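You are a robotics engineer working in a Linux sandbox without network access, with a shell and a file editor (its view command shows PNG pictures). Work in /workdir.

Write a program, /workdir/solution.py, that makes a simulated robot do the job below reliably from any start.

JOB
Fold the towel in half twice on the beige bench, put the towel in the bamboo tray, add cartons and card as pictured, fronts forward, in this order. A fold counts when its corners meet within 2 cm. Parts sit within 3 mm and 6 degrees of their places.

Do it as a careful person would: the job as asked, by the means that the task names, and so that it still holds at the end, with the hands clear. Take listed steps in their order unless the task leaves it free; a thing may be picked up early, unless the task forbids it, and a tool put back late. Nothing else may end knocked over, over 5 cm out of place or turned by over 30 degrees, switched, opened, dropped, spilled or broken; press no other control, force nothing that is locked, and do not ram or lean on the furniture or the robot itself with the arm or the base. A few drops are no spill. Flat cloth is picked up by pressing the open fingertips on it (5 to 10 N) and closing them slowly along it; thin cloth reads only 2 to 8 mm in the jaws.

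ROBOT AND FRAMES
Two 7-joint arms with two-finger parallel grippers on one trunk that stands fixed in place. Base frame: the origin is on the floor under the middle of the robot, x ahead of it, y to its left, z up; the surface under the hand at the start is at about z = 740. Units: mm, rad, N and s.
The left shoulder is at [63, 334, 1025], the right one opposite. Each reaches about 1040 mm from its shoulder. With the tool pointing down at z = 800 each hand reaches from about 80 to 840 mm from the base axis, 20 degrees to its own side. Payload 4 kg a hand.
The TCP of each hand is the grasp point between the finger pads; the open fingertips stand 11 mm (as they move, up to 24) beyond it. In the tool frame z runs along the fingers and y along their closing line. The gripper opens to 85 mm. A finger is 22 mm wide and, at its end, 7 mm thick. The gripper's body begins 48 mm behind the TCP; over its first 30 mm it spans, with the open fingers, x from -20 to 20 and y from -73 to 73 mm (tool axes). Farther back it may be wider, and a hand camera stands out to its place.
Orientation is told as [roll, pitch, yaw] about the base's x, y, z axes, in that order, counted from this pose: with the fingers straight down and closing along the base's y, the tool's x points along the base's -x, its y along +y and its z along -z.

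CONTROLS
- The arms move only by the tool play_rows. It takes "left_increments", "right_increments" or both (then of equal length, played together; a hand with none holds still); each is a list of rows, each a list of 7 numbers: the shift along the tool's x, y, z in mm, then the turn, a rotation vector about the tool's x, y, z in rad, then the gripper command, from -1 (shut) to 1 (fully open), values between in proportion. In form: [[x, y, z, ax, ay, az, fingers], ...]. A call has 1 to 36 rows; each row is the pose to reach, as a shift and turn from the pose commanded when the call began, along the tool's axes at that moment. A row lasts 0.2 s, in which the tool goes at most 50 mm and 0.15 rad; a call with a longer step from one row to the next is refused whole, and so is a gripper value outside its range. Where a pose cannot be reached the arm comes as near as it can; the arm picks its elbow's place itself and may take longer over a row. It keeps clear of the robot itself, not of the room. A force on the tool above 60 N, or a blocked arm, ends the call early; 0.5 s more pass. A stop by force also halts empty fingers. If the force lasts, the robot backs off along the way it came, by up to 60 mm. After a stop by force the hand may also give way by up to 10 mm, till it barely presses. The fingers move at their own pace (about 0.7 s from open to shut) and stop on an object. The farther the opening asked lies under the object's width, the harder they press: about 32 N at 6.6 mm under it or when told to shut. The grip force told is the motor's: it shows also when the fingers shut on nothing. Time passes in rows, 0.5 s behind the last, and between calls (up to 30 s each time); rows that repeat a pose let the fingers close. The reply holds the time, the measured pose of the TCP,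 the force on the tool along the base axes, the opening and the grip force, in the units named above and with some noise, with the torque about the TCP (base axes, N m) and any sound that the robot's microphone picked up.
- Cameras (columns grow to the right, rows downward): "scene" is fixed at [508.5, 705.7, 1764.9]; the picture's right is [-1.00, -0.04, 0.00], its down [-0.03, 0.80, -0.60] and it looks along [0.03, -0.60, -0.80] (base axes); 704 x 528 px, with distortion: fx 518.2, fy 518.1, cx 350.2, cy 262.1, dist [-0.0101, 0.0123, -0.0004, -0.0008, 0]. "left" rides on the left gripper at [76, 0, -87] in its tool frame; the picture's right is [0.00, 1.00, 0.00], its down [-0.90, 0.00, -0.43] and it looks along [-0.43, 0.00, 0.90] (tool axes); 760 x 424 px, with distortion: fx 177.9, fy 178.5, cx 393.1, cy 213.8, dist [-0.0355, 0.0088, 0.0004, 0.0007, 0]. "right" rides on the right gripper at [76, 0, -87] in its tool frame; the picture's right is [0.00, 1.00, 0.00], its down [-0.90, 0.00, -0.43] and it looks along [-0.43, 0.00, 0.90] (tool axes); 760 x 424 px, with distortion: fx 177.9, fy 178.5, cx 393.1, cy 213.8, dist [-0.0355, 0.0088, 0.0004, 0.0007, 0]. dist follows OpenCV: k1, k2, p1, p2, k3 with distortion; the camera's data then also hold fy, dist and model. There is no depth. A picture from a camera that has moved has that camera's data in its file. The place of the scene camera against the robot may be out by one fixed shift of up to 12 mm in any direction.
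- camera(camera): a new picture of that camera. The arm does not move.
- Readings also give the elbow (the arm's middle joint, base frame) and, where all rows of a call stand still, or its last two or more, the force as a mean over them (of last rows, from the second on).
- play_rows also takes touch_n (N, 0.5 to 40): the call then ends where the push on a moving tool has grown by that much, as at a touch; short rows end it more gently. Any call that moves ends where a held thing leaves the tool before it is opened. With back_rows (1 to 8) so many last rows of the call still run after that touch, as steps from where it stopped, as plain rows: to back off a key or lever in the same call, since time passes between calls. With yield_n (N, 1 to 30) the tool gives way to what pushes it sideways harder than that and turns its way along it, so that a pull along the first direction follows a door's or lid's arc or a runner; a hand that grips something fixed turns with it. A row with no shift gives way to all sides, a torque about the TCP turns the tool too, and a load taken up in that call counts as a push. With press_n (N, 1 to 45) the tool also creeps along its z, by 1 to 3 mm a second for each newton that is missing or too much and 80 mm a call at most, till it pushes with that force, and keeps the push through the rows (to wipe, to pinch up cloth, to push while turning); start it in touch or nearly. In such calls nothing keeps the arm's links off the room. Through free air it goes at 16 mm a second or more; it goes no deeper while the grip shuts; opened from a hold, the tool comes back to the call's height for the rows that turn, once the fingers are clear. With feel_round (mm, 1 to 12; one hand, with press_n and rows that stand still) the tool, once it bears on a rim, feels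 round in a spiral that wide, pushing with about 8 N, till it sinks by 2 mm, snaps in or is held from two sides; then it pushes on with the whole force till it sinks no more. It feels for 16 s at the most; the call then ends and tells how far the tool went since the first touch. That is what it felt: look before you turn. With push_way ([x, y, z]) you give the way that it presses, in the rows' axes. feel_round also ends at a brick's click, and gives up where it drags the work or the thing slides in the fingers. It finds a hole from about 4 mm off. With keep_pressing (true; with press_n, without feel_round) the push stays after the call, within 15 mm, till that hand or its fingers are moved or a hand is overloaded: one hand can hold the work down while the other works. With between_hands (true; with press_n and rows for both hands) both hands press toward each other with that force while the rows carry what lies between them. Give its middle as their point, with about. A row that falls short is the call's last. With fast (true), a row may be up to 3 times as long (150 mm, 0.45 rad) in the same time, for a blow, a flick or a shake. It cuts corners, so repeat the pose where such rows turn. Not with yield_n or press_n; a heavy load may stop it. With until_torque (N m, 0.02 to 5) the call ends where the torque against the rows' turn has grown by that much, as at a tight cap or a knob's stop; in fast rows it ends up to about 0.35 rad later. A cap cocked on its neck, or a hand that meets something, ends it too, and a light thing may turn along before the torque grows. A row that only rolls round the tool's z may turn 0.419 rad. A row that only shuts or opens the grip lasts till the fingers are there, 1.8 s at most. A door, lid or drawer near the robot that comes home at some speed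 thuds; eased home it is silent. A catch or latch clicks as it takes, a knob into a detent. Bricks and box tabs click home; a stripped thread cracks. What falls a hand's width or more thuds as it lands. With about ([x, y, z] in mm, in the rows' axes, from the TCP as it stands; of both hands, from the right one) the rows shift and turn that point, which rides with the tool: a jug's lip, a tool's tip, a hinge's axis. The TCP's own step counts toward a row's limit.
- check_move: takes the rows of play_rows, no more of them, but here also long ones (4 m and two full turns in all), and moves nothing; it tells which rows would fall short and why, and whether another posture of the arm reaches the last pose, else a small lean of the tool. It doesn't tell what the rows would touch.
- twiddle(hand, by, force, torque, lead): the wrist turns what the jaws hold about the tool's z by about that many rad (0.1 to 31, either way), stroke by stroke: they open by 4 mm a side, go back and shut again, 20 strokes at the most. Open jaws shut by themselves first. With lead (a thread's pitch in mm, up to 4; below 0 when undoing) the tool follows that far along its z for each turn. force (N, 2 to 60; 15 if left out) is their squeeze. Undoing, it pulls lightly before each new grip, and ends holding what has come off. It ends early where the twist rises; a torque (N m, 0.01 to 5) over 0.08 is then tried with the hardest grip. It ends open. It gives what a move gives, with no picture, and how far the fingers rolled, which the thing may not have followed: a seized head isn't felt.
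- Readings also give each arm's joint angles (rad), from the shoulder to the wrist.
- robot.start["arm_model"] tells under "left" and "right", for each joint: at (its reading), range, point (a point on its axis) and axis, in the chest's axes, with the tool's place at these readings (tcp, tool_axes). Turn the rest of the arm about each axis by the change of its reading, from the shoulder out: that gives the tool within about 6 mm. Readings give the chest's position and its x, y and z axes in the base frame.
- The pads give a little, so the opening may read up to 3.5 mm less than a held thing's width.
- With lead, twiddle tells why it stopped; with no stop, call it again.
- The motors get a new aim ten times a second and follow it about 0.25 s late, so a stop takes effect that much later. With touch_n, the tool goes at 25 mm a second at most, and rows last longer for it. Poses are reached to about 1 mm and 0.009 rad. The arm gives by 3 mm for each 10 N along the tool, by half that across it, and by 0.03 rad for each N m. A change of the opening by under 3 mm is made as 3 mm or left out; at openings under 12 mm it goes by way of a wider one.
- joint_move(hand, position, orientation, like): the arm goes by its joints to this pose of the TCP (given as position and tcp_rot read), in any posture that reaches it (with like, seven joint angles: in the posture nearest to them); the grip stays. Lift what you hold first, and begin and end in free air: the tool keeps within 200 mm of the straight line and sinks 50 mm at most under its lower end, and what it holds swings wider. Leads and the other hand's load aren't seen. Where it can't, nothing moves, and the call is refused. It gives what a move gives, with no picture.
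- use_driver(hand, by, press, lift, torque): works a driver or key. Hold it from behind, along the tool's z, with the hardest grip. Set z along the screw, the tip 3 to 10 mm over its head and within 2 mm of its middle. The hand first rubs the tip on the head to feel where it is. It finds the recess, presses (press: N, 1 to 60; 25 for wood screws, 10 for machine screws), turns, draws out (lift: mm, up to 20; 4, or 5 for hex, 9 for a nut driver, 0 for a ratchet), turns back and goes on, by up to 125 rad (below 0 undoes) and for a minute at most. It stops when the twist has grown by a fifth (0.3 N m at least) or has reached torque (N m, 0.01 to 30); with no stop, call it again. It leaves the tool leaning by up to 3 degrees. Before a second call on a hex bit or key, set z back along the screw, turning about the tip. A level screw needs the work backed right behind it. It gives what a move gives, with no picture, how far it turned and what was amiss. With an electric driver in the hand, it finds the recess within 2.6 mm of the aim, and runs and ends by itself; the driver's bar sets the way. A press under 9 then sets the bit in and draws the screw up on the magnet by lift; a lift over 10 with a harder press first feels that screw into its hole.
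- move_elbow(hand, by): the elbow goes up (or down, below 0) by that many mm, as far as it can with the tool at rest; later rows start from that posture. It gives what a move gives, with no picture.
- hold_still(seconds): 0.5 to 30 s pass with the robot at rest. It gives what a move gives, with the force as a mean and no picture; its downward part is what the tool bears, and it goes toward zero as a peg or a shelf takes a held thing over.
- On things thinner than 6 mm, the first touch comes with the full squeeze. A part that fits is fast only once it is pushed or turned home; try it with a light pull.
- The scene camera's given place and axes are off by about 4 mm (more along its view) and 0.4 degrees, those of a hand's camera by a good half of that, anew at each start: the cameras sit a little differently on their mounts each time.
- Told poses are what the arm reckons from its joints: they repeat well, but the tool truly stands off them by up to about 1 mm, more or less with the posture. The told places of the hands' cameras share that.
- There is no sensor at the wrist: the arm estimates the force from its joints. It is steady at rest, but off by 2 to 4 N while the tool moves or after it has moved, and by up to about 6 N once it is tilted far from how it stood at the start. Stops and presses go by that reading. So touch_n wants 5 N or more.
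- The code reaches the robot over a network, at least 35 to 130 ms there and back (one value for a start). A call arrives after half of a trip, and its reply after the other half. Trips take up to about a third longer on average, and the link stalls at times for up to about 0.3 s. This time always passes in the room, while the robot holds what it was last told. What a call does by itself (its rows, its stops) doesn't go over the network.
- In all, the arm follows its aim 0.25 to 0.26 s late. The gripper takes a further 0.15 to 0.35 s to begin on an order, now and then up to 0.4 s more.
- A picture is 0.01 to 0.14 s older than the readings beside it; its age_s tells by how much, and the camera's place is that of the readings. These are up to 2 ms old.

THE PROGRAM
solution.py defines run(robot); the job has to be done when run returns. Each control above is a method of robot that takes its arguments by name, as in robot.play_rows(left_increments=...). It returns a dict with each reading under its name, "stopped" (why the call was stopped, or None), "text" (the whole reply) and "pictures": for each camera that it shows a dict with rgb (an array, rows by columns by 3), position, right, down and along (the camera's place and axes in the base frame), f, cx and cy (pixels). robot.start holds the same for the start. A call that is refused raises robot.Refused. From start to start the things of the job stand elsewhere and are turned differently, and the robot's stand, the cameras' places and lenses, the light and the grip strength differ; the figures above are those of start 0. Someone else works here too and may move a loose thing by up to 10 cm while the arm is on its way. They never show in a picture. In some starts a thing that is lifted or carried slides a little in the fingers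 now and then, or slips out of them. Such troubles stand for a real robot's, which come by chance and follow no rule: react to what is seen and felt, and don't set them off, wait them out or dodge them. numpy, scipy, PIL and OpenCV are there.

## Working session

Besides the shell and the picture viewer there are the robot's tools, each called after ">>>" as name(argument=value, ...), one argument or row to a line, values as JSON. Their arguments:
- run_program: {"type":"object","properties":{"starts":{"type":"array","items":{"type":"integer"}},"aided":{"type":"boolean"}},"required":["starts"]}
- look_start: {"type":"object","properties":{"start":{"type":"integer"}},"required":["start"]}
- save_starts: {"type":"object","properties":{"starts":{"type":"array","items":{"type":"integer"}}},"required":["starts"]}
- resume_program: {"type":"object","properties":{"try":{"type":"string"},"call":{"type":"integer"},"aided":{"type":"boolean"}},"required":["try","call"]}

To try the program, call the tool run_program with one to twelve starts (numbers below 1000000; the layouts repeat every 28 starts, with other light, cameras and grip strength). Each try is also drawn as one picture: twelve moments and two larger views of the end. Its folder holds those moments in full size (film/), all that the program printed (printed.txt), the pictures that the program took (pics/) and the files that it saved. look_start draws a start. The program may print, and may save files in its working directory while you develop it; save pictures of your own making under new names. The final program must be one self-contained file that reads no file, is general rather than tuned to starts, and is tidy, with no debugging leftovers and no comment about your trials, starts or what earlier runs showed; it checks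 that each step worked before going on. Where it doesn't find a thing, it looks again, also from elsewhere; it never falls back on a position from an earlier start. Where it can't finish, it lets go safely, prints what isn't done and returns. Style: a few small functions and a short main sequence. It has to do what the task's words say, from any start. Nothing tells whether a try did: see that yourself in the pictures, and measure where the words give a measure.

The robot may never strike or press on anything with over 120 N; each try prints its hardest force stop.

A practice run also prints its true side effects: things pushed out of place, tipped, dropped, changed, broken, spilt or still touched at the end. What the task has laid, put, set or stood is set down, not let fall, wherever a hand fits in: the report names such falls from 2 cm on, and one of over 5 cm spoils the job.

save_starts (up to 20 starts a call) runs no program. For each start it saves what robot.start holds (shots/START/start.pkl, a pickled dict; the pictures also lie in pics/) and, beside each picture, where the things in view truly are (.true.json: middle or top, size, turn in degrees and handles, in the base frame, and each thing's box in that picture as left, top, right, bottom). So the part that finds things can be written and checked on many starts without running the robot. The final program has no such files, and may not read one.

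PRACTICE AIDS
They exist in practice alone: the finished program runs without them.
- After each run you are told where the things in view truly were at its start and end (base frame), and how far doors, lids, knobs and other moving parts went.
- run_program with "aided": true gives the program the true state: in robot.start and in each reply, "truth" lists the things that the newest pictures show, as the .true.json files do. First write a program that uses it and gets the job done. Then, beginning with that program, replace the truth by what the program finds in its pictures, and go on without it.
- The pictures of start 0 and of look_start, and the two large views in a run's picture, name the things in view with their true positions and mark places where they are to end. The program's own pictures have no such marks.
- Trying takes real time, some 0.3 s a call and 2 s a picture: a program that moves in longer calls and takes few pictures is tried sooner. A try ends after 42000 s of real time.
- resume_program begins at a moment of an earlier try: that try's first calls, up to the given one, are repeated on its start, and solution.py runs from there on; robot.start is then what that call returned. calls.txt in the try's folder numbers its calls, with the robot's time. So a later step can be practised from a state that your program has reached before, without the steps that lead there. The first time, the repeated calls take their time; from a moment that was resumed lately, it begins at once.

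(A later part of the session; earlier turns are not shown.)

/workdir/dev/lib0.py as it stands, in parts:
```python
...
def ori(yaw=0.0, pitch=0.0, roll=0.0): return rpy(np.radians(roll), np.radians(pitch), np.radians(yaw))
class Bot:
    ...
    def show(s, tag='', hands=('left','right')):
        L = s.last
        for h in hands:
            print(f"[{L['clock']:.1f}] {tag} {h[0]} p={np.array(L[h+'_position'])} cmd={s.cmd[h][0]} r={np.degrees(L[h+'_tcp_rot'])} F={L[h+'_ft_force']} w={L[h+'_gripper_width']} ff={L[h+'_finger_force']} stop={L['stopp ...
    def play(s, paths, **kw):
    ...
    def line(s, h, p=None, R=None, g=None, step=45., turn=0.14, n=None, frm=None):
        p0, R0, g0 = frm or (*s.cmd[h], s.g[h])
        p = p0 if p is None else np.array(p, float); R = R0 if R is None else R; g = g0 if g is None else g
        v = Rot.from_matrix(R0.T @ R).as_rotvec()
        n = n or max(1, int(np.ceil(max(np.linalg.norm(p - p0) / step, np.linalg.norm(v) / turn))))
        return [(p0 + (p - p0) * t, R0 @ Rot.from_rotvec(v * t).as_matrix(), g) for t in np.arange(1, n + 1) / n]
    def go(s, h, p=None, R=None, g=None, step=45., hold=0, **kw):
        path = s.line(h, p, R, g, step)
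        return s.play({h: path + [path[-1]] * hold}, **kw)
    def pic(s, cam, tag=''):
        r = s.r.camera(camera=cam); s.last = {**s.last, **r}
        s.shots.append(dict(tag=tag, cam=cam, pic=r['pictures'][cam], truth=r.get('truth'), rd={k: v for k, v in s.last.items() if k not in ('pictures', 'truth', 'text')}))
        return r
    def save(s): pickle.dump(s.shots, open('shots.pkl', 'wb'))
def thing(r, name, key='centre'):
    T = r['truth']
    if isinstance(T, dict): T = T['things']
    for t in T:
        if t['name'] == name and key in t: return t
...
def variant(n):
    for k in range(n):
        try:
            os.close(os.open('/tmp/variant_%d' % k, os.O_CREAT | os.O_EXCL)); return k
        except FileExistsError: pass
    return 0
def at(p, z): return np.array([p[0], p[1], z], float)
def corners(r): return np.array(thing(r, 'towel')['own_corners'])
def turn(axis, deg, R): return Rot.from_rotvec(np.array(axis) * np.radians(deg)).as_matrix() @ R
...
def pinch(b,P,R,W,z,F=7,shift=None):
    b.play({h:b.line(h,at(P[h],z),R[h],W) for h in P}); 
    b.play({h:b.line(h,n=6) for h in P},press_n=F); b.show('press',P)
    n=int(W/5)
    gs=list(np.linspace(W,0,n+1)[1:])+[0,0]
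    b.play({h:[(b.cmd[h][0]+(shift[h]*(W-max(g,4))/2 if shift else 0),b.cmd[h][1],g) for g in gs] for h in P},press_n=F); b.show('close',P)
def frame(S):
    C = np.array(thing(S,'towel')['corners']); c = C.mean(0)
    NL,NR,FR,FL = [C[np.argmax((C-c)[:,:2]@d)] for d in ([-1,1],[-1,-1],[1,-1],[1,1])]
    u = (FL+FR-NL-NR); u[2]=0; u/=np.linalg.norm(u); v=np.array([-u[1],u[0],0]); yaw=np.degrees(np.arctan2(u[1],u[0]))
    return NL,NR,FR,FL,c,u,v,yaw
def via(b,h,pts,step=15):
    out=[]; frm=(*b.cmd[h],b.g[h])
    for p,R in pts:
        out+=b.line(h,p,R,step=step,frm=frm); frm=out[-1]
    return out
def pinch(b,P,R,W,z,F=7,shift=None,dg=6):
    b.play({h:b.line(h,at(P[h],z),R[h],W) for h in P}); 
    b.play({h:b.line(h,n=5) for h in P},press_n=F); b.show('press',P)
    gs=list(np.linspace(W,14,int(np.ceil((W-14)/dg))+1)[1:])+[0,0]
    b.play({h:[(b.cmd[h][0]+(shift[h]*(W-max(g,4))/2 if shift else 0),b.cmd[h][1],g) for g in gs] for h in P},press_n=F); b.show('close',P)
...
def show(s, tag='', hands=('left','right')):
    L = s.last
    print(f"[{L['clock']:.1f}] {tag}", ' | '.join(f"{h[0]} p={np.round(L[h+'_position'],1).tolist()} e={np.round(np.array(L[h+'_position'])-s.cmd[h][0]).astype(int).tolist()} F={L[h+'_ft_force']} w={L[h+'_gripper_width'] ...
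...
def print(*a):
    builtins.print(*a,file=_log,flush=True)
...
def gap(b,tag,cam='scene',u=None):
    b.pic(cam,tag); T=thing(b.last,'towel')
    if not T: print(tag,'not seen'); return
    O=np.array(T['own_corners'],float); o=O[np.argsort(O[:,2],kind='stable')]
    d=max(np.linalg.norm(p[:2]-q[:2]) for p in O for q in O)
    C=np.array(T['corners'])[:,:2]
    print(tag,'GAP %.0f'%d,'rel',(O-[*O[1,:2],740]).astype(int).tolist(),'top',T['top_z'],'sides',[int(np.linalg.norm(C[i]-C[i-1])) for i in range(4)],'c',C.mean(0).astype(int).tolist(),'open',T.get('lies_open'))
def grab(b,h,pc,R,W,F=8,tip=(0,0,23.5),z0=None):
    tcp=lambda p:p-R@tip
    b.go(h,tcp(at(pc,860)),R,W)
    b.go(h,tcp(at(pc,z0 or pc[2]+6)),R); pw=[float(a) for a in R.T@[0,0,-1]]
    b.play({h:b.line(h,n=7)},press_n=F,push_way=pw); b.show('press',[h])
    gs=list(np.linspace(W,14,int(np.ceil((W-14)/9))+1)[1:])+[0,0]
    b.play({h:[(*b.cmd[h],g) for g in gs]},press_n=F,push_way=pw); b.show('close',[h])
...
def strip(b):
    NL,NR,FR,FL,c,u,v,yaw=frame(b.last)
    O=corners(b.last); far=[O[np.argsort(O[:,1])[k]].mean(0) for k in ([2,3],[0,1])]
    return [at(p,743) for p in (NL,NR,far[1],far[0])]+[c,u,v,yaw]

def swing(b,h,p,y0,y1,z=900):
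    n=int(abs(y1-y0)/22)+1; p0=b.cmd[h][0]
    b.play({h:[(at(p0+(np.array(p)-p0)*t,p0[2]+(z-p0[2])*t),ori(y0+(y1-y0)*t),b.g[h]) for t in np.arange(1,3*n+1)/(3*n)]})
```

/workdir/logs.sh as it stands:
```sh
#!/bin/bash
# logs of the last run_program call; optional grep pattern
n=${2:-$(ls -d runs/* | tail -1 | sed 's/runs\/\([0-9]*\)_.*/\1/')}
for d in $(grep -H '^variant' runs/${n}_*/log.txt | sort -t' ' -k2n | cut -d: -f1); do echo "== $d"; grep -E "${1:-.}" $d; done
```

View /workdir/v/m.png

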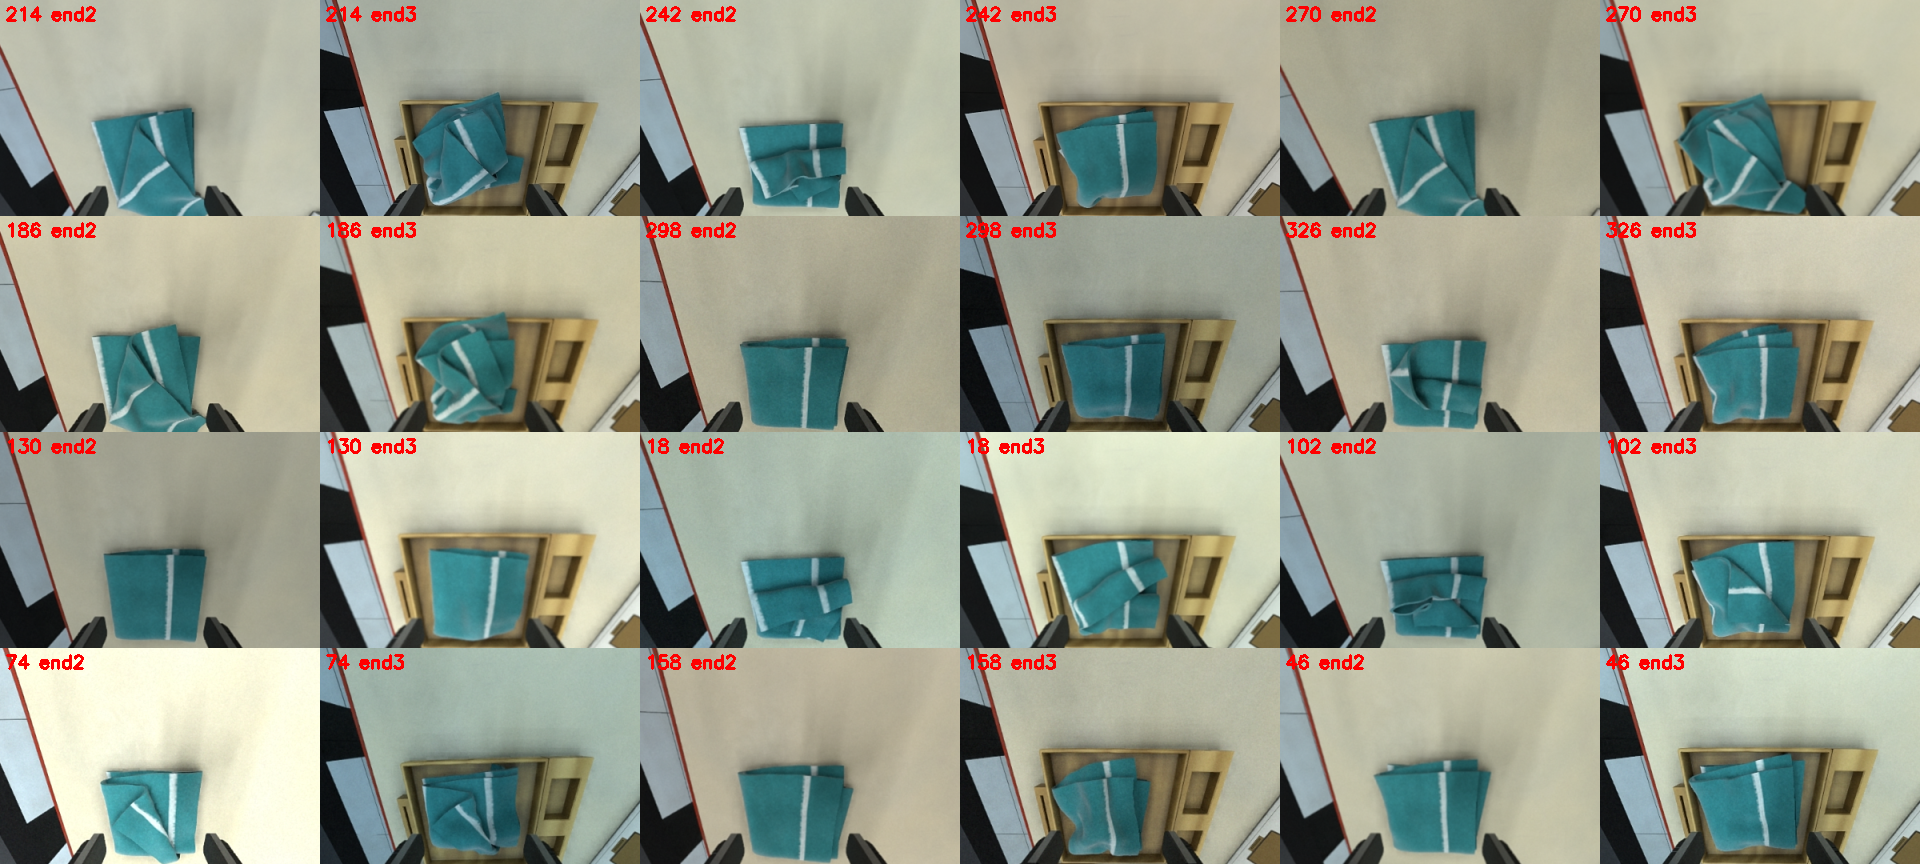

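```bash
cd /workdir; ./logs.sh 'hang|lay2|end2' 011 | sed 's/, /,/g' | tail -24 | cut -c1-120; ./logs.sh 'close l' 013 | grep -v '| r' | sed 's/ e=.*w=/ w=/' | paste - - | cut -c1-120; python3 - <<'E'
import pickle,glob,numpy as np,json
for i in range(28):
    T=[t for c in ('scene','left','right') for t in json.load(open('shots/%d/pics/000_%s.true.json'%(i,c)))['things']]
    g=lambda n,k:next((t for t in T if t['name']==n and k in t),None)
    tw=g('towel','centre'); tr=g('bamboo tray','top'); be=g('beige bench','top'); lf=g('leaflet','centre')
    C=np.array(tw['own_corners']) if tw else None
    d=C[2]-C[1] if tw else None
    print(i,'e',be['top'][0]-410,'L',be['top'][1]+450,'tray',tr and tr['top'][:2],'towel',tw and tw['centre'][:2],tw and round(np.degrees(np.arctan2(d[1],d[0]))),tw and (int(np.linalg.norm(C[1]-C[0])),int(np.linalg.norm(d))),'leaf',lf and (lf['centre'][:2],lf['yaw']))
E
```

```text
== runs/011_start186/log.txt
hang GAP 37 rel [[-16,7,7],[0,0,11],[0,-11,25],[-17,22,9]] top 922.0 sides [130,83,143,45] c [511,10] open 0.11
lay2 GAP 25 rel [[-2,10,6],[0,0,10],[-5,5,21],[3,25,3]] top 791.0 sides [148,154,132,166] c [491,172] open 0.25
end2 GAP 25 rel [[-2,10,6],[0,0,10],[-4,6,21],[3,25,3]] top 793.0 sides [154,153,133,166] c [489,171] open 0.25
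== runs/011_start242/log.txt
hang GAP 42 rel [[-19,6,6],[0,0,10],[1,-14,25],[-20,22,8]] top 922.0 sides [133,90,145,41] c [509,9] open 0.11
lay2 GAP 28 rel [[-3,9,4],[0,0,8],[-5,5,19],[1,28,4]] top 788.0 sides [148,155,131,167] c [489,173] open 0.24
end2 GAP 28 rel [[-4,9,4],[0,0,8],[-5,6,20],[0,28,4]] top 789.0 sides [156,154,132,167] c [487,172] open 0.25
== runs/011_start298/log.txt
hang GAP 43 rel [[-9,16,17],[0,0,22],[12,3,40],[-16,35,14]] top 923.0 sides [138,71,137,43] c [503,6] open 0.11
lay2 GAP 32 rel [[7,13,8],[0,0,10],[12,12,21],[18,26,5]] top 785.0 sides [147,150,143,153] c [491,180] open 0.25
end2 GAP 30 rel [[7,12,8],[0,0,10],[12,13,21],[17,25,5]] top 777.0 sides [154,152,144,154] c [489,182] open 0.26
== runs/011_start214/log.txt
hang GAP 35 rel [[-11,6,3],[0,0,6],[0,-11,19],[-13,22,6]] top 917.0 sides [131,74,142,45] c [507,17] open 0.11
lay2 GAP 29 rel [[-1,10,5],[0,0,8],[3,4,18],[6,28,4]] top 780.0 sides [148,155,131,168] c [491,177] open 0.25
end2 GAP 29 rel [[0,10,5],[0,0,8],[3,4,18],[6,28,4]] top 780.0 sides [154,155,131,168] c [490,177] open 0.25
== runs/011_start158/log.txt
hang GAP 62 rel [[28,48,24],[0,0,9],[37,6,35],[28,55,18]] top 924.0 sides [131,87,136,61] c [511,2] open 0.12
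lay2 GAP 79 rel [[51,45,10],[0,0,3],[38,24,9],[58,54,4]] top 792.0 sides [146,154,155,161] c [485,172] open 0.27
end2 GAP 79 rel [[50,46,10],[0,0,3],[37,24,9],[57,54,4]] top 771.0 sides [155,153,154,166] c [482,173] open 0.29
== runs/011_start270/log.txt
hang GAP 28 rel [[-2,10,20],[0,0,24],[15,4,47],[-10,16,18]] top 922.0 sides [42,120,80,141] c [499,2] open 0.11
lay2 GAP 33 rel [[1,12,8],[0,0,13],[23,24,15],[-3,15,3]] top 784.0 sides [148,154,155,144] c [507,175] open 0.26
end2 GAP 33 rel [[1,12,8],[0,0,13],[23,24,15],[-3,15,3]] top 776.0 sides [154,153,155,147] c [507,176] open 0.27
== runs/013_start214/log.txt	[49.6] close l p=[479.3,13.9,767.6] w=5.3 ff=9.3 
== runs/013_start242/log.txt	[44.1] close l p=[477.8,23.5,768.2] w=7.2 ff=19.6 
== runs/013_start270/log.txt	[47.5] close l p=[477.5,11.6,768.0] w=5.5 ff=7.7 
== runs/013_start186/log.txt	[43.8] close l p=[484.1,12.1,768.2] w=6.1 ff=8.4 
== runs/013_start298/log.txt	[43.4] close l p=[485.9,11.8,768.6] w=6.7 ff=28.1 
== runs/013_start326/log.txt	[39.5] close l p=[485.8,22.2,768.1] w=9.2 ff=27.2 
== runs/013_start130/log.txt	[43.7] close l p=[487.1,11.9,767.9] w=8.3 ff=20.9 
== runs/013_start18/log.txt	[45.8] close l p=[493.4,32.2,767.8] w=9.6 ff=26.2 
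== runs/013_start102/log.txt	[43.7] close l p=[471.5,10.5,767.8] w=5.5 ff=29.6 
== runs/013_start74/log.txt	[48.8] close l p=[455.6,25.0,768.7] w=7.6 ff=8.7 
== runs/013_start158/log.txt	[47.0] close l p=[468.9,12.0,769.5] w=7.6 ff=18.2 
== runs/013_start46/log.txt	[45.8] close l p=[471.2,34.2,768.7] w=8.5 ff=30.6 
0 e 405.0 L 420.0 tray [573.0, -252.0] towel [617.0, 112.0] 16 (314, 317) leaf None
1 e 305.0 L 420.0 tray [473.0, -252.0] towel [524.0, 121.0] 14 (313, 317) leaf None
2 e 405.0 L 420.0 tray [573.0, -252.0] towel [651.0, 139.0] 18 (313, 317) leaf None
3 e 305.0 L 420.0 tray [473.0, -252.0] towel [526.0, 126.0] 13 (313, 317) leaf None
4 e 305.0 L 470.0 tray [473.0, -202.0] towel [578.0, 143.0] 16 (314, 316) leaf None
5 e 455.0 L 470.0 tray [623.0, -202.0] towel [650.0, 209.0] 5 (314, 318) leaf None
6 e 355.0 L 470.0 tray [523.0, -202.0] towel [623.0, 165.0] 5 (313, 318) leaf None
7 e 255.0 L 470.0 tray [423.0, -202.0] towel [504.0, 204.0] 12 (314, 317) leaf ([865.0, -66.0], -78.0)
8 e 355.0 L 420.0 tray [523.0, -252.0] towel [609.0, 125.0] 13 (313, 318) leaf None
9 e 255.0 L 370.0 tray [423.0, -302.0] towel [494.0, 117.0] 5 (314, 318) leaf None
10 e 255.0 L 570.0 tray [423.0, -102.0] towel [507.0, 238.0] 9 (314, 317) leaf ([868.0, -73.0], -83.0)
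11 e 305.0 L 370.0 tray [473.0, -302.0] towel [515.0, 68.0] 1 (314, 318) leaf None
12 e 255.0 L 420.0 tray [423.0, -252.0] towel [494.0, 146.0] -9 (314, 317) leaf None
13 e 255.0 L 520.0 tray [423.0, -152.0] towel [494.0, 181.0] -6 (313, 318) leaf ([884.0, -123.0], -95.0)
14 e 455.0 L 520.0 tray [623.0, -152.0] towel [747.0, 225.0] 7 (313, 317) leaf None
15 e 455.0 L 470.0 tray [623.0, -202.0] towel [677.0, 185.0] -4 (313, 317) leaf None
16 e 255.0 L 570.0 tray [423.0, -102.0] towel [487.0, 307.0] 16 (313, 318) leaf None
17 e 355.0 L 520.0 tray [523.0, -152.0] towel [606.0, 210.0] -12 (314, 317) leaf None
18 e 305.0 L 520.0 tray [473.0, -152.0] towel [516.0, 166.0] 4 (314, 317) leaf ([869.0, -140.0], -104.0)
19 e 305.0 L 420.0 tray [473.0, -252.0] towel [540.0, 141.0] 4 (313, 317) leaf None
20 e 355.0 L 470.0 tray [523.0, -202.0] towel [562.0, 146.0] -2 (314, 318) leaf None
21 e 255.0 L 420.0 tray [423.0, -252.0] towel [448.0, 75.0] 1 (314, 318) leaf None
22 e 305.0 L 570.0 tray [473.0, -102.0] towel [567.0, 288.0] 19 (313, 317) leaf None
23 e 355.0 L 570.0 tray [523.0, -102.0] towel [612.0, 263.0] 2 (313, 317) leaf None
24 e 355.0 L 470.0 tray [523.0, -202.0] towel [568.0, 138.0] 6 (313, 317) leaf None
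25 e 305.0 L 570.0 tray [473.0, -102.0] towel [501.0, 245.0] 10 (313, 317) leaf None
26 e 355.0 L 420.0 tray [523.0, -252.0] towel [561.0, 129.0] 6 (314, 317) leaf None
27 e 255.0 L 570.0 tray [423.0, -102.0] towel [457.0, 261.0] 13 (313, 317) leaf ([846.0, 16.0], -98.0)
```

```bash
cd /workdir && cat >> dev/lib0.py <<'E'
def fold1(b,m,k,goal,T0=28,zt=912):
    NL,NR,FR,FL,c,u,v,yaw=frame(b.r.start)
    W=32
    P={'left':(NL+FL)/2-v*30+u*(m-k),'right':(NR+FR)/2+v*30+u*(m+k)}
    R={'left':ori(yaw+90),'right':ori(yaw-90)}
    b.play({h:b.line(h,at(P[h],900),R[h],W) for h in H})
    pinch(b,P,R,W,770,dg=9)
    half=np.linalg.norm(P['left']-P['right'])/2
    Q={'left':goal+Y*half,'right':goal-Y*half}; R1={'left':ori(90),'right':ori(-90)}
    def pose(h,s,z,t):
        Rr=turn(Y,-t,R1[h]); return at(Q[h]+X*s,z)-Rr[:,2]*23,Rr
    ramp=[(300,zt-23+12,T0),(250,zt-23+2,T0),(200,zt-23-8,T0),(165,zt-23-22,T0*.8),(130,zt-23-44,T0*.6),(0,755,10)]
    b.play({h:via(b,h,[(at(P[h],945),R[h]),pose(h,300,zt-23+25,T0)],35) for h in H})
    b.play({h:via(b,h,[pose(h,*ramp[0])]*3,35) for h in H}); b.pic('scene','hang'); b.show('hang'); print('hangz',corners(b.last).astype(int).tolist())
    b.play({h:via(b,h,[pose(h,*r) for r in ramp[1:]],17) for h in H})
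    P={h:b.cmd[h][0].copy() for h in H}; R=R1; u=X
    b.play({h:b.line(h,g=30,n=1) for h in H})
    b.play({h:via(b,h,[(at(P[h],800),R[h]),(at(P[h]+u*25,800),R[h]),(at(P[h]+u*25,778),R[h]),(at(P[h]-u*5,773),R[h]),(at(P[h]-u*25,771),R[h]),(at(P[h]-u*25,790),R[h])],14) for h in H})
    b.play({h:b.line(h,at(b.cmd[h][0],900),step=40) for h in H}); b.pic('scene','fold1')
    O=corners(b.last)
    print('fold1 m,k',m,k,'top-bottom right',(O[2]-O[1]).astype(int).tolist(),'left',(O[3]-O[0]).astype(int).tolist(),'top',thing(b.last,'towel')['top_z'],'out',np.array(thing(b.last,'towel')['corners'],int)[:,:2].tolist())
E
cat > dev/e10.py <<'E'
def run(robot):
    t00=time.time()
    b = Bot(robot); S = robot.start; V=variant(12)
    print('variant',V,time.ctime())
    tray=np.array(thing(S,'bamboo tray','top')['top'])
    m,k=[(2,-3),(0,-3.5),(1,-4),(2,0)][V%4]
    fold1(b,m,k,goal=tray+X*-60+Y*325)
    NL,NR,FR,FL,c,u,v,yaw=strip(b)
    h='left'
    b.play({'right':b.line('right',[330,-520,1000],ori(-90,0),85)})
    e1=(NL+FL)/2; e0=(NR+FR)/2; L=np.linalg.norm(e1-e0); s=v
    if V<6:
        inn,W,F,al,be=[(12,42,10,42,52),(8,42,10,42,52),(15,42,10,42,52),(12,48,10,42,52),(8,48,10,42,52),(10,44,14,35,55)][V]
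        T1,zr=1.4,795
        swing(b,h,e0,90,270+yaw)
        R0=ori(yaw+270); tip=np.array([-11,0,23.5]); back=inn+15+25
        pc=at(e0+s*inn,746); R=turn(u,al,R0)
        grab(b,h,pc,R,W,F,tip)
    else:
        a,W,al,al1=[(32,40,10,10),(22,30,15,-5),(53,45,0,0),(38,50,20,20),(15,30,20,0),(30,45,35,35)][V-6]
        be,T1,zr,F=65,1.6,790,8; inn=a-W/2; back=40
        swing(b,h,e0,90,180+yaw)
        R0=ori(yaw+180); tip=np.array([0,0,22.]); pc=at(e0+s*inn,746+W/2*np.sin(np.radians(al))); R=turn(u,al,R0)
        b.go(h,at(pc,860)-R@tip,R,W); b.go(h,pc+Z*8-R@tip,R); pw=[float(a) for a in R.T@[0,0,-1]]
        b.play({h:b.line(h,n=7)},press_n=F,push_way=pw); b.show('press',[h]); b.pic('left','p0')
        gs=np.linspace(W,14,3)[1:].tolist()+[0]
        for i,g in enumerate(gs):
            p,Rn=b.cmd[h]; t=p+Rn@tip; Rn=turn(u,al+(al1-al)*(i+1)/3,R0)
            b.play({h:[(t-Rn@tip,Rn,b.g[h]),(t-Rn@tip,Rn,g)]+[(t-Rn@tip,Rn,g)]*(g==0)},press_n=F,push_way=[float(a) for a in b.cmd[h][1].T@[0,0,-1]])
        b.show('close',[h]); al=al1; b.pic('left','p1')
        NL,NR,FR,FL,c,_,_,_=strip(b); e1=(NL+FL)/2
    def tcp(pc,R): return pc-R@tip
    Lp=L-24-20
    def arc(t):
        R=turn(u,al-(al+be)*min(1,t/T1),R0)
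        return tcp(at(pc+s*Lp/2*(1-np.cos(t)),748+(Lp/2)*np.sin(t)),R),R,0
    R=turn(u,-be,R0); end=tcp(at(e1-s*back+u*2,zr),R)
    path=[arc(t) for t in list(np.linspace(0.08,T1,16))+list(np.linspace(T1,2.5,10)[1:])]
    b.play({h:path[:5]}); b.pic('left','p2'); b.show('lift',[h])
    b.play({h:path[5:]+b.line(h,end,R,step=15,frm=path[-1])}); b.pic('scene','lay2'); b.pic('left','lay2')
    b.play({h:b.line(h,g=50 if V<6 else 25,n=1)})
    b.play({h:via(b,h,[(b.cmd[h][0]+Z*15+s*35,R),(b.cmd[h][0]+Z*100+s*60,R)],20)})
    gap(b,'end2')
    NL,NR,FR,FL,c,u,v,yaw=frame(b.last)
    b.go(h,at(c+v*40,890),ori(270),85); b.pic('left','end2')
    b.save(); print(time.time()-t00)
E
cat dev/lib0.py dev/e10.py > solution.py; rm -f /tmp/variant_*
```

```text
(no output)
```

>>> run_program(
  starts=[18,46,74,102,130,158,186,214,242,270,298,326],
  aided=true,
)

```text
start 18: the program ran to its end; ended at 58 s after 28 calls; force stops 0; side effects: none; picture: runs/014_start18/film.png
truly, at the start (base frame, mm): towel middle [516.0, 166.0, 743.0], its own corners [[350.0, 314.0, 745.0], [367.0, 0.0, 743.0], [684.0, 20.0, 743.0], [666.0, 332.0, 743.0]], 100% lying open; beige bench top [715.0, 70.0, 740.0], turned -90.0 degrees; bamboo tray top [473.0, -152.0, 745.0], turned -90.0 degrees; price card middle [388.0, -304.0, 776.0], turned -175.0 degrees; small cream carton middle [583.0, -331.0, 785.0], turned 16.0 degrees; large wash carton middle [489.0, -342.0, 807.0], turned 11.0 degrees; bamboo tray middle [494.0, -152.0, 755.0], turned -90.0 degrees; price card rest middle [388.0, -304.0, 751.0], turned -175.0 degrees; header card middle [715.0, -589.0, 841.0], turned 0.0 degrees; leaflet middle [869.0, -140.0, 873.0], turned -104.0 degrees; card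 rest middle [715.0, -610.0, 755.0], turned 0.0 degrees
truly, at the end (base frame, mm): towel middle [435.0, 255.0, 753.0], its own corners [[508.0, 324.0, 743.0], [508.0, 330.0, 763.0], [506.0, 341.0, 753.0], [512.0, 322.0, 748.0]], 26% lying open; beige bench top [715.0, 70.0, 740.0], turned -90.0 degrees; bamboo tray top [473.0, -152.0, 745.0], turned -90.0 degrees; price card middle [388.0, -304.0, 776.0], turned -175.0 degrees; small cream carton middle [583.0, -331.0, 785.0], turned 16.0 degrees; large wash carton middle [489.0, -342.0, 807.0], turned 11.0 degrees; price card rest middle [388.0, -304.0, 751.0], turned -175.0 degrees; header card middle [715.0, -589.0, 841.0], turned 0.0 degrees; new bud box middle [630.0, -735.0, 778.0], turned -86.0 degrees

start 46: the program ran to its end; ended at 63 s after 32 calls; force stops 0; side effects: none; picture: runs/014_start46/film.png
truly, at the start (base frame, mm): towel middle [516.0, 166.0, 743.0], its own corners [[350.0, 314.0, 745.0], [367.0, 0.0, 743.0], [684.0, 20.0, 743.0], [665.0, 332.0, 743.0]], 100% lying open; beige bench top [715.0, 70.0, 740.0], turned -90.0 degrees; bamboo tray top [473.0, -152.0, 745.0], turned -90.0 degrees; price card middle [388.0, -304.0, 776.0], turned -175.0 degrees; small cream carton middle [583.0, -331.0, 785.0], turned 16.0 degrees; large wash carton middle [489.0, -341.0, 807.0], turned 11.0 degrees; price card rest middle [388.0, -304.0, 751.0], turned -175.0 degrees; bamboo tray middle [494.0, -152.0, 755.0], turned -90.0 degrees
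truly, at the end (base frame, mm): towel middle [433.0, 232.0, 753.0], its own corners [[506.0, 317.0, 743.0], [482.0, 293.0, 761.0], [476.0, 311.0, 755.0], [512.0, 316.0, 748.0]], 27% lying open; beige bench top [715.0, 70.0, 740.0], turned -90.0 degrees; bamboo tray top [473.0, -152.0, 745.0], turned -90.0 degrees; price card middle [388.0, -304.0, 776.0], turned -175.0 degrees; small cream carton middle [583.0, -331.0, 785.0], turned 16.0 degrees; large wash carton middle [489.0, -341.0, 807.0], turned 11.0 degrees; price card rest middle [388.0, -304.0, 751.0], turned -175.0 degrees; header card middle [715.0, -589.0, 841.0], turned 0.0 degrees; new bud box middle [630.0, -735.0, 778.0], turned -86.0 degrees

start 74: the program ran to its end; ended at 63 s after 32 calls; force stops 0; side effects: none; picture: runs/014_start74/film.png
truly, at the start (base frame, mm): towel middle [516.0, 166.0, 743.0], its own corners [[350.0, 314.0, 745.0], [367.0, 0.0, 743.0], [684.0, 20.0, 743.0], [665.0, 332.0, 743.0]], 100% lying open; beige bench top [715.0, 70.0, 740.0], turned -90.0 degrees; bamboo tray top [473.0, -152.0, 745.0], turned -90.0 degrees; price card middle [388.0, -304.0, 776.0], turned -175.0 degrees; small cream carton middle [583.0, -331.0, 785.0], turned 16.0 degrees; large wash carton middle [489.0, -341.0, 807.0], turned 11.0 degrees; price card rest middle [388.0, -304.0, 751.0], turned -175.0 degrees; bamboo tray middle [494.0, -152.0, 755.0], turned -90.0 degrees; header card middle [715.0, -589.0, 841.0], turned 0.0 degrees; card rest middle [715.0, -610.0, 755.0], turned 0.0 degrees; leaflet middle [869.0, -140.0, 873.0], turned -104.0 degrees
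truly, at the end (base frame, mm): towel middle [433.0, 238.0, 754.0], its own corners [[514.0, 304.0, 743.0], [493.0, 317.0, 762.0], [486.0, 324.0, 754.0], [503.0, 311.0, 748.0]], 26% lying open; beige bench top [715.0, 70.0, 740.0], turned -90.0 degrees; price card middle [388.0, -304.0, 776.0], turned -175.0 degrees; small cream carton middle [583.0, -331.0, 785.0], turned 16.0 degrees; large wash carton middle [489.0, -341.0, 807.0], turned 11.0 degrees; price card rest middle [388.0, -304.0, 751.0], turned -175.0 degrees; header card middle [715.0, -589.0, 841.0], turned 0.0 degrees; new bud box middle [630.0, -735.0, 778.0], turned -86.0 degrees

start 102: the program ran to its end; ended at 57 s after 28 calls; force stops 0; side effects: none; picture: runs/014_start102/film.png
truly, at the start (base frame, mm): towel middle [516.0, 166.0, 743.0], its own corners [[350.0, 314.0, 745.0], [367.0, 0.0, 743.0], [684.0, 20.0, 743.0], [665.0, 332.0, 743.0]], 100% lying open; beige bench top [715.0, 70.0, 740.0], turned -90.0 degrees; bamboo tray top [473.0, -152.0, 745.0], turned -90.0 degrees; price card middle [388.0, -304.0, 776.0], turned -175.0 degrees; small cream carton middle [583.0, -331.0, 785.0], turned 16.0 degrees; large wash carton middle [489.0, -341.0, 807.0], turned 11.0 degrees; price card rest middle [388.0, -304.0, 751.0], turned -175.0 degrees; bamboo tray middle [494.0, -152.0, 755.0], turned -90.0 degrees; header card middle [715.0, -589.0, 841.0], turned 0.0 degrees
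truly, at the end (base frame, mm): towel middle [438.0, 253.0, 753.0], its own corners [[511.0, 321.0, 743.0], [516.0, 324.0, 762.0], [512.0, 336.0, 753.0], [517.0, 319.0, 748.0]], 26% lying open; beige bench top [715.0, 70.0, 740.0], turned -90.0 degrees; bamboo tray top [473.0, -152.0, 745.0], turned -90.0 degrees; price card middle [388.0, -304.0, 776.0], turned -175.0 degrees; small cream carton middle [583.0, -331.0, 785.0], turned 16.0 degrees; large wash carton middle [489.0, -341.0, 807.0], turned 11.0 degrees; price card rest middle [388.0, -304.0, 751.0], turned -175.0 degrees; header card middle [715.0, -589.0, 841.0], turned 0.0 degrees; new bud box middle [630.0, -735.0, 778.0], turned -86.0 degrees

start 130: the program ran to its end; ended at 58 s after 28 calls; force stops 0; side effects: none; picture: runs/014_start130/film.png
truly, at the start (base frame, mm): towel middle [516.0, 166.0, 743.0], its own corners [[350.0, 314.0, 745.0], [367.0, 0.0, 743.0], [684.0, 20.0, 743.0], [665.0, 332.0, 743.0]], 100% lying open; beige bench top [715.0, 70.0, 740.0], turned -90.0 degrees; bamboo tray top [473.0, -152.0, 745.0], turned -90.0 degrees; price card middle [388.0, -304.0, 776.0], turned -175.0 degrees; small cream carton middle [583.0, -331.0, 785.0], turned 16.0 degrees; large wash carton middle [489.0, -341.0, 807.0], turned 11.0 degrees; price card rest middle [388.0, -304.0, 751.0], turned -175.0 degrees; bamboo tray middle [494.0, -152.0, 755.0], turned -90.0 degrees
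truly, at the end (base frame, mm): towel middle [434.0, 247.0, 753.0], its own corners [[509.0, 321.0, 743.0], [508.0, 314.0, 762.0], [504.0, 328.0, 755.0], [514.0, 321.0, 748.0]], 26% lying open; beige bench top [715.0, 70.0, 740.0], turned -90.0 degrees; bamboo tray top [473.0, -152.0, 745.0], turned -90.0 degrees; price card middle [388.0, -304.0, 776.0], turned -175.0 degrees; small cream carton middle [583.0, -331.0, 785.0], turned 16.0 degrees; large wash carton middle [489.0, -341.0, 807.0], turned 11.0 degrees; price card rest middle [388.0, -304.0, 751.0], turned -175.0 degrees; header card middle [715.0, -589.0, 841.0], turned 0.0 degrees; new bud box middle [630.0, -735.0, 778.0], turned -86.0 degrees

start 158: the program ran to its end; ended at 54 s after 28 calls; force stops 0; side effects: none; picture: runs/014_start158/film.png
truly, at the start (base frame, mm): towel middle [516.0, 166.0, 743.0], its own corners [[350.0, 314.0, 745.0], [367.0, 0.0, 743.0], [684.0, 20.0, 743.0], [666.0, 332.0, 743.0]], 100% lying open; beige bench top [715.0, 70.0, 740.0], turned -90.0 degrees; bamboo tray top [473.0, -152.0, 745.0], turned -90.0 degrees; price card middle [388.0, -304.0, 776.0], turned -175.0 degrees; small cream carton middle [583.0, -331.0, 785.0], turned 16.0 degrees; large wash carton middle [489.0, -342.0, 807.0], turned 11.0 degrees; price card rest middle [388.0, -304.0, 751.0], turned -175.0 degrees; bamboo tray middle [494.0, -152.0, 755.0], turned -90.0 degrees; header card middle [715.0, -589.0, 841.0], turned 0.0 degrees; leaflet middle [869.0, -140.0, 873.0], turned -104.0 degrees
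truly, at the end (base frame, mm): towel middle [433.0, 249.0, 754.0], its own corners [[512.0, 323.0, 743.0], [407.0, 232.0, 773.0], [514.0, 326.0, 750.0], [497.0, 329.0, 748.0]], 26% lying open; beige bench top [715.0, 70.0, 740.0], turned -90.0 degrees; bamboo tray top [473.0, -152.0, 745.0], turned -90.0 degrees; price card middle [388.0, -304.0, 776.0], turned -175.0 degrees; small cream carton middle [583.0, -331.0, 785.0], turned 16.0 degrees; large wash carton middle [489.0, -342.0, 807.0], turned 11.0 degrees; price card rest middle [388.0, -304.0, 751.0], turned -175.0 degrees; header card middle [715.0, -589.0, 841.0], turned 0.0 degrees; new bud box middle [630.0, -735.0, 778.0], turned -86.0 degrees

start 186: the program ran to its end; ended at 64 s after 32 calls; force stops 0; side effects: none; picture: runs/014_start186/film.png
truly, at the start (base frame, mm): towel middle [516.0, 166.0, 743.0], its own corners [[350.0, 314.0, 745.0], [367.0, 0.0, 743.0], [684.0, 20.0, 743.0], [665.0, 332.0, 743.0]], 100% lying open; beige bench top [715.0, 70.0, 740.0], turned -90.0 degrees; bamboo tray top [473.0, -152.0, 745.0], turned -90.0 degrees; price card middle [388.0, -304.0, 776.0], turned -175.0 degrees; small cream carton middle [583.0, -331.0, 785.0], turned 16.0 degrees; large wash carton middle [489.0, -341.0, 807.0], turned 11.0 degrees; price card rest middle [388.0, -304.0, 751.0], turned -175.0 degrees; bamboo tray middle [494.0, -152.0, 755.0], turned -90.0 degrees
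truly, at the end (base frame, mm): towel middle [429.0, 239.0, 754.0], its own corners [[505.0, 312.0, 743.0], [484.0, 311.0, 777.0], [469.0, 319.0, 754.0], [509.0, 319.0, 748.0]], 26% lying open; beige bench top [715.0, 70.0, 740.0], turned -90.0 degrees; price card middle [388.0, -304.0, 776.0], turned -175.0 degrees; small cream carton middle [583.0, -331.0, 785.0], turned 16.0 degrees; large wash carton middle [489.0, -341.0, 807.0], turned 11.0 degrees; price card rest middle [388.0, -304.0, 751.0], turned -175.0 degrees; header card middle [715.0, -589.0, 841.0], turned 0.0 degrees; new bud box middle [630.0, -735.0, 778.0], turned -86.0 degrees

start 214: the program ran to its end; ended at 56 s after 32 calls; force stops 0; side effects: none; picture: runs/014_start214/film.png
truly, at the start (base frame, mm): towel middle [516.0, 166.0, 743.0], its own corners [[350.0, 314.0, 745.0], [367.0, 0.0, 743.0], [684.0, 20.0, 743.0], [665.0, 332.0, 743.0]], 100% lying open; beige bench top [715.0, 70.0, 740.0], turned -90.0 degrees; bamboo tray top [473.0, -152.0, 745.0], turned -90.0 degrees; price card middle [388.0, -304.0, 776.0], turned -175.0 degrees; small cream carton middle [583.0, -331.0, 785.0], turned 16.0 degrees; large wash carton middle [489.0, -341.0, 807.0], turned 11.0 degrees; bamboo tray middle [494.0, -152.0, 755.0], turned -90.0 degrees; price card rest middle [388.0, -304.0, 751.0], turned -175.0 degrees
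truly, at the end (base frame, mm): towel middle [437.0, 172.0, 746.0], its own corners [[505.0, 333.0, 743.0], [511.0, 16.0, 743.0], [514.0, 15.0, 750.0], [509.0, 332.0, 748.0]], 51% lying open; beige bench top [715.0, 70.0, 740.0], turned -90.0 degrees; price card middle [388.0, -304.0, 776.0], turned -175.0 degrees; small cream carton middle [583.0, -331.0, 785.0], turned 16.0 degrees; large wash carton middle [489.0, -341.0, 807.0], turned 11.0 degrees; price card rest middle [388.0, -304.0, 751.0], turned -175.0 degrees; bamboo tray middle [493.0, -151.0, 755.0], turned -90.0 degrees; header card middle [715.0, -589.0, 841.0], turned 0.0 degrees; new bud box middle [630.0, -735.0, 778.0], turned -86.0 degrees

start 242: the program ran to its end; ended at 59 s after 28 calls; force stops 0; side effects: none; picture: runs/014_start242/film.png
truly, at the start (base frame, mm): towel middle [516.0, 166.0, 743.0], its own corners [[350.0, 314.0, 745.0], [367.0, 0.0, 743.0], [684.0, 20.0, 743.0], [665.0, 332.0, 743.0]], 100% lying open; beige bench top [715.0, 70.0, 740.0], turned -90.0 degrees; bamboo tray top [473.0, -152.0, 745.0], turned -90.0 degrees; price card middle [388.0, -304.0, 776.0], turned -175.0 degrees; small cream carton middle [583.0, -331.0, 785.0], turned 16.0 degrees; large wash carton middle [489.0, -341.0, 807.0], turned 11.0 degrees; price card rest middle [388.0, -304.0, 751.0], turned -175.0 degrees; bamboo tray middle [494.0, -152.0, 755.0], turned -90.0 degrees; header card middle [715.0, -589.0, 841.0], turned 0.0 degrees; leaflet middle [869.0, -140.0, 873.0], turned -104.0 degrees; card rest middle [715.0, -610.0, 755.0], turned 0.0 degrees
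truly, at the end (base frame, mm): towel middle [436.0, 252.0, 754.0], its own corners [[515.0, 320.0, 743.0], [409.0, 230.0, 773.0], [516.0, 334.0, 753.0], [507.0, 326.0, 748.0]], 26% lying open; beige bench top [715.0, 70.0, 740.0], turned -90.0 degrees; bamboo tray top [473.0, -152.0, 745.0], turned -90.0 degrees; price card middle [388.0, -304.0, 776.0], turned -175.0 degrees; small cream carton middle [583.0, -331.0, 785.0], turned 16.0 degrees; large wash carton middle [489.0, -341.0, 807.0], turned 11.0 degrees; price card rest middle [388.0, -304.0, 751.0], turned -175.0 degrees; header card middle [715.0, -589.0, 841.0], turned 0.0 degrees; new bud box middle [630.0, -735.0, 778.0], turned -86.0 degrees

start 270: the program ran to its end; ended at 59 s after 28 calls; force stops 0; side effects: none; picture: runs/014_start270/film.png
truly, at the start (base frame, mm): towel middle [516.0, 166.0, 743.0], its own corners [[350.0, 314.0, 745.0], [367.0, 0.0, 743.0], [684.0, 20.0, 743.0], [665.0, 332.0, 743.0]], 100% lying open; beige bench top [715.0, 70.0, 740.0], turned -90.0 degrees; bamboo tray top [473.0, -152.0, 745.0], turned -90.0 degrees; price card middle [388.0, -304.0, 776.0], turned -175.0 degrees; small cream carton middle [583.0, -331.0, 785.0], turned 16.0 degrees; large wash carton middle [489.0, -341.0, 807.0], turned 11.0 degrees; price card rest middle [388.0, -304.0, 751.0], turned -175.0 degrees; bamboo tray middle [494.0, -152.0, 755.0], turned -90.0 degrees; leaflet middle [869.0, -140.0, 873.0], turned -104.0 degrees; header card middle [715.0, -589.0, 841.0], turned 0.0 degrees
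truly, at the end (base frame, mm): towel middle [442.0, 244.0, 755.0], its own corners [[516.0, 318.0, 743.0], [517.0, 284.0, 788.0], [517.0, 301.0, 788.0], [522.0, 317.0, 748.0]], 25% lying open; beige bench top [715.0, 70.0, 740.0], turned -90.0 degrees; price card middle [388.0, -304.0, 776.0], turned -175.0 degrees; small cream carton middle [583.0, -331.0, 785.0], turned 16.0 degrees; large wash carton middle [489.0, -341.0, 807.0], turned 11.0 degrees; price card rest middle [388.0, -304.0, 751.0], turned -175.0 degrees; header card middle [715.0, -589.0, 841.0], turned 0.0 degrees; new bud box middle [630.0, -735.0, 778.0], turned -86.0 degrees

start 298: the program ran to its end; ended at 65 s after 32 calls; force stops 0; side effects: none; picture: runs/014_start298/film.png
truly, at the start (base frame, mm): towel middle [516.0, 166.0, 743.0], its own corners [[350.0, 314.0, 745.0], [367.0, 0.0, 743.0], [684.0, 20.0, 743.0], [665.0, 332.0, 743.0]], 100% lying open; beige bench top [715.0, 70.0, 740.0], turned -90.0 degrees; bamboo tray top [473.0, -152.0, 745.0], turned -90.0 degrees; price card middle [388.0, -304.0, 776.0], turned -175.0 degrees; small cream carton middle [583.0, -331.0, 785.0], turned 16.0 degrees; large wash carton middle [489.0, -341.0, 807.0], turned 11.0 degrees; price card rest middle [388.0, -304.0, 751.0], turned -175.0 degrees; bamboo tray middle [494.0, -152.0, 755.0], turned -90.0 degrees; header card middle [715.0, -589.0, 841.0], turned 0.0 degrees; leaflet middle [869.0, -140.0, 873.0], turned -104.0 degrees
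truly, at the end (base frame, mm): towel middle [431.0, 228.0, 752.0], its own corners [[509.0, 314.0, 743.0], [502.0, 284.0, 761.0], [494.0, 300.0, 755.0], [499.0, 321.0, 748.0]], 28% lying open; beige bench top [715.0, 70.0, 740.0], turned -90.0 degrees; bamboo tray top [473.0, -152.0, 745.0], turned -90.0 degrees; price card middle [388.0, -304.0, 776.0], turned -175.0 degrees; small cream carton middle [583.0, -331.0, 785.0], turned 16.0 degrees; large wash carton middle [489.0, -341.0, 807.0], turned 11.0 degrees; price card rest middle [388.0, -304.0, 751.0], turned -175.0 degrees; header card middle [715.0, -589.0, 841.0], turned 0.0 degrees; new bud box middle [630.0, -735.0, 778.0], turned -86.0 degrees

start 326: the program ran to its end; ended at 61 s after 32 calls; force stops 0; side effects: none; picture: runs/014_start326/film.png
truly, at the start (base frame, mm): towel middle [516.0, 166.0, 743.0], its own corners [[350.0, 314.0, 745.0], [367.0, 0.0, 743.0], [684.0, 20.0, 743.0], [665.0, 332.0, 743.0]], 100% lying open; beige bench top [715.0, 70.0, 740.0], turned -90.0 degrees; bamboo tray top [473.0, -152.0, 745.0], turned -90.0 degrees; price card middle [388.0, -304.0, 776.0], turned -175.0 degrees; small cream carton middle [583.0, -331.0, 785.0], turned 16.0 degrees; large wash carton middle [489.0, -341.0, 807.0], turned 11.0 degrees; price card rest middle [388.0, -304.0, 751.0], turned -175.0 degrees; bamboo tray middle [494.0, -152.0, 755.0], turned -90.0 degrees
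truly, at the end (base frame, mm): towel middle [428.0, 268.0, 756.0], its own corners [[508.0, 308.0, 743.0], [499.0, 287.0, 768.0], [500.0, 316.0, 774.0], [500.0, 312.0, 749.0]], 24% lying open; beige bench top [715.0, 70.0, 740.0], turned -90.0 degrees; bamboo tray top [473.0, -152.0, 745.0], turned -90.0 degrees; price card middle [388.0, -304.0, 776.0], turned -175.0 degrees; small cream carton middle [583.0, -331.0, 785.0], turned 16.0 degrees; large wash carton middle [489.0, -341.0, 807.0], turned 11.0 degrees; price card rest middle [388.0, -304.0, 751.0], turned -175.0 degrees; header card middle [715.0, -589.0, 841.0], turned 0.0 degrees; new bud box middle [630.0, -735.0, 778.0], turned -86.0 degrees
```

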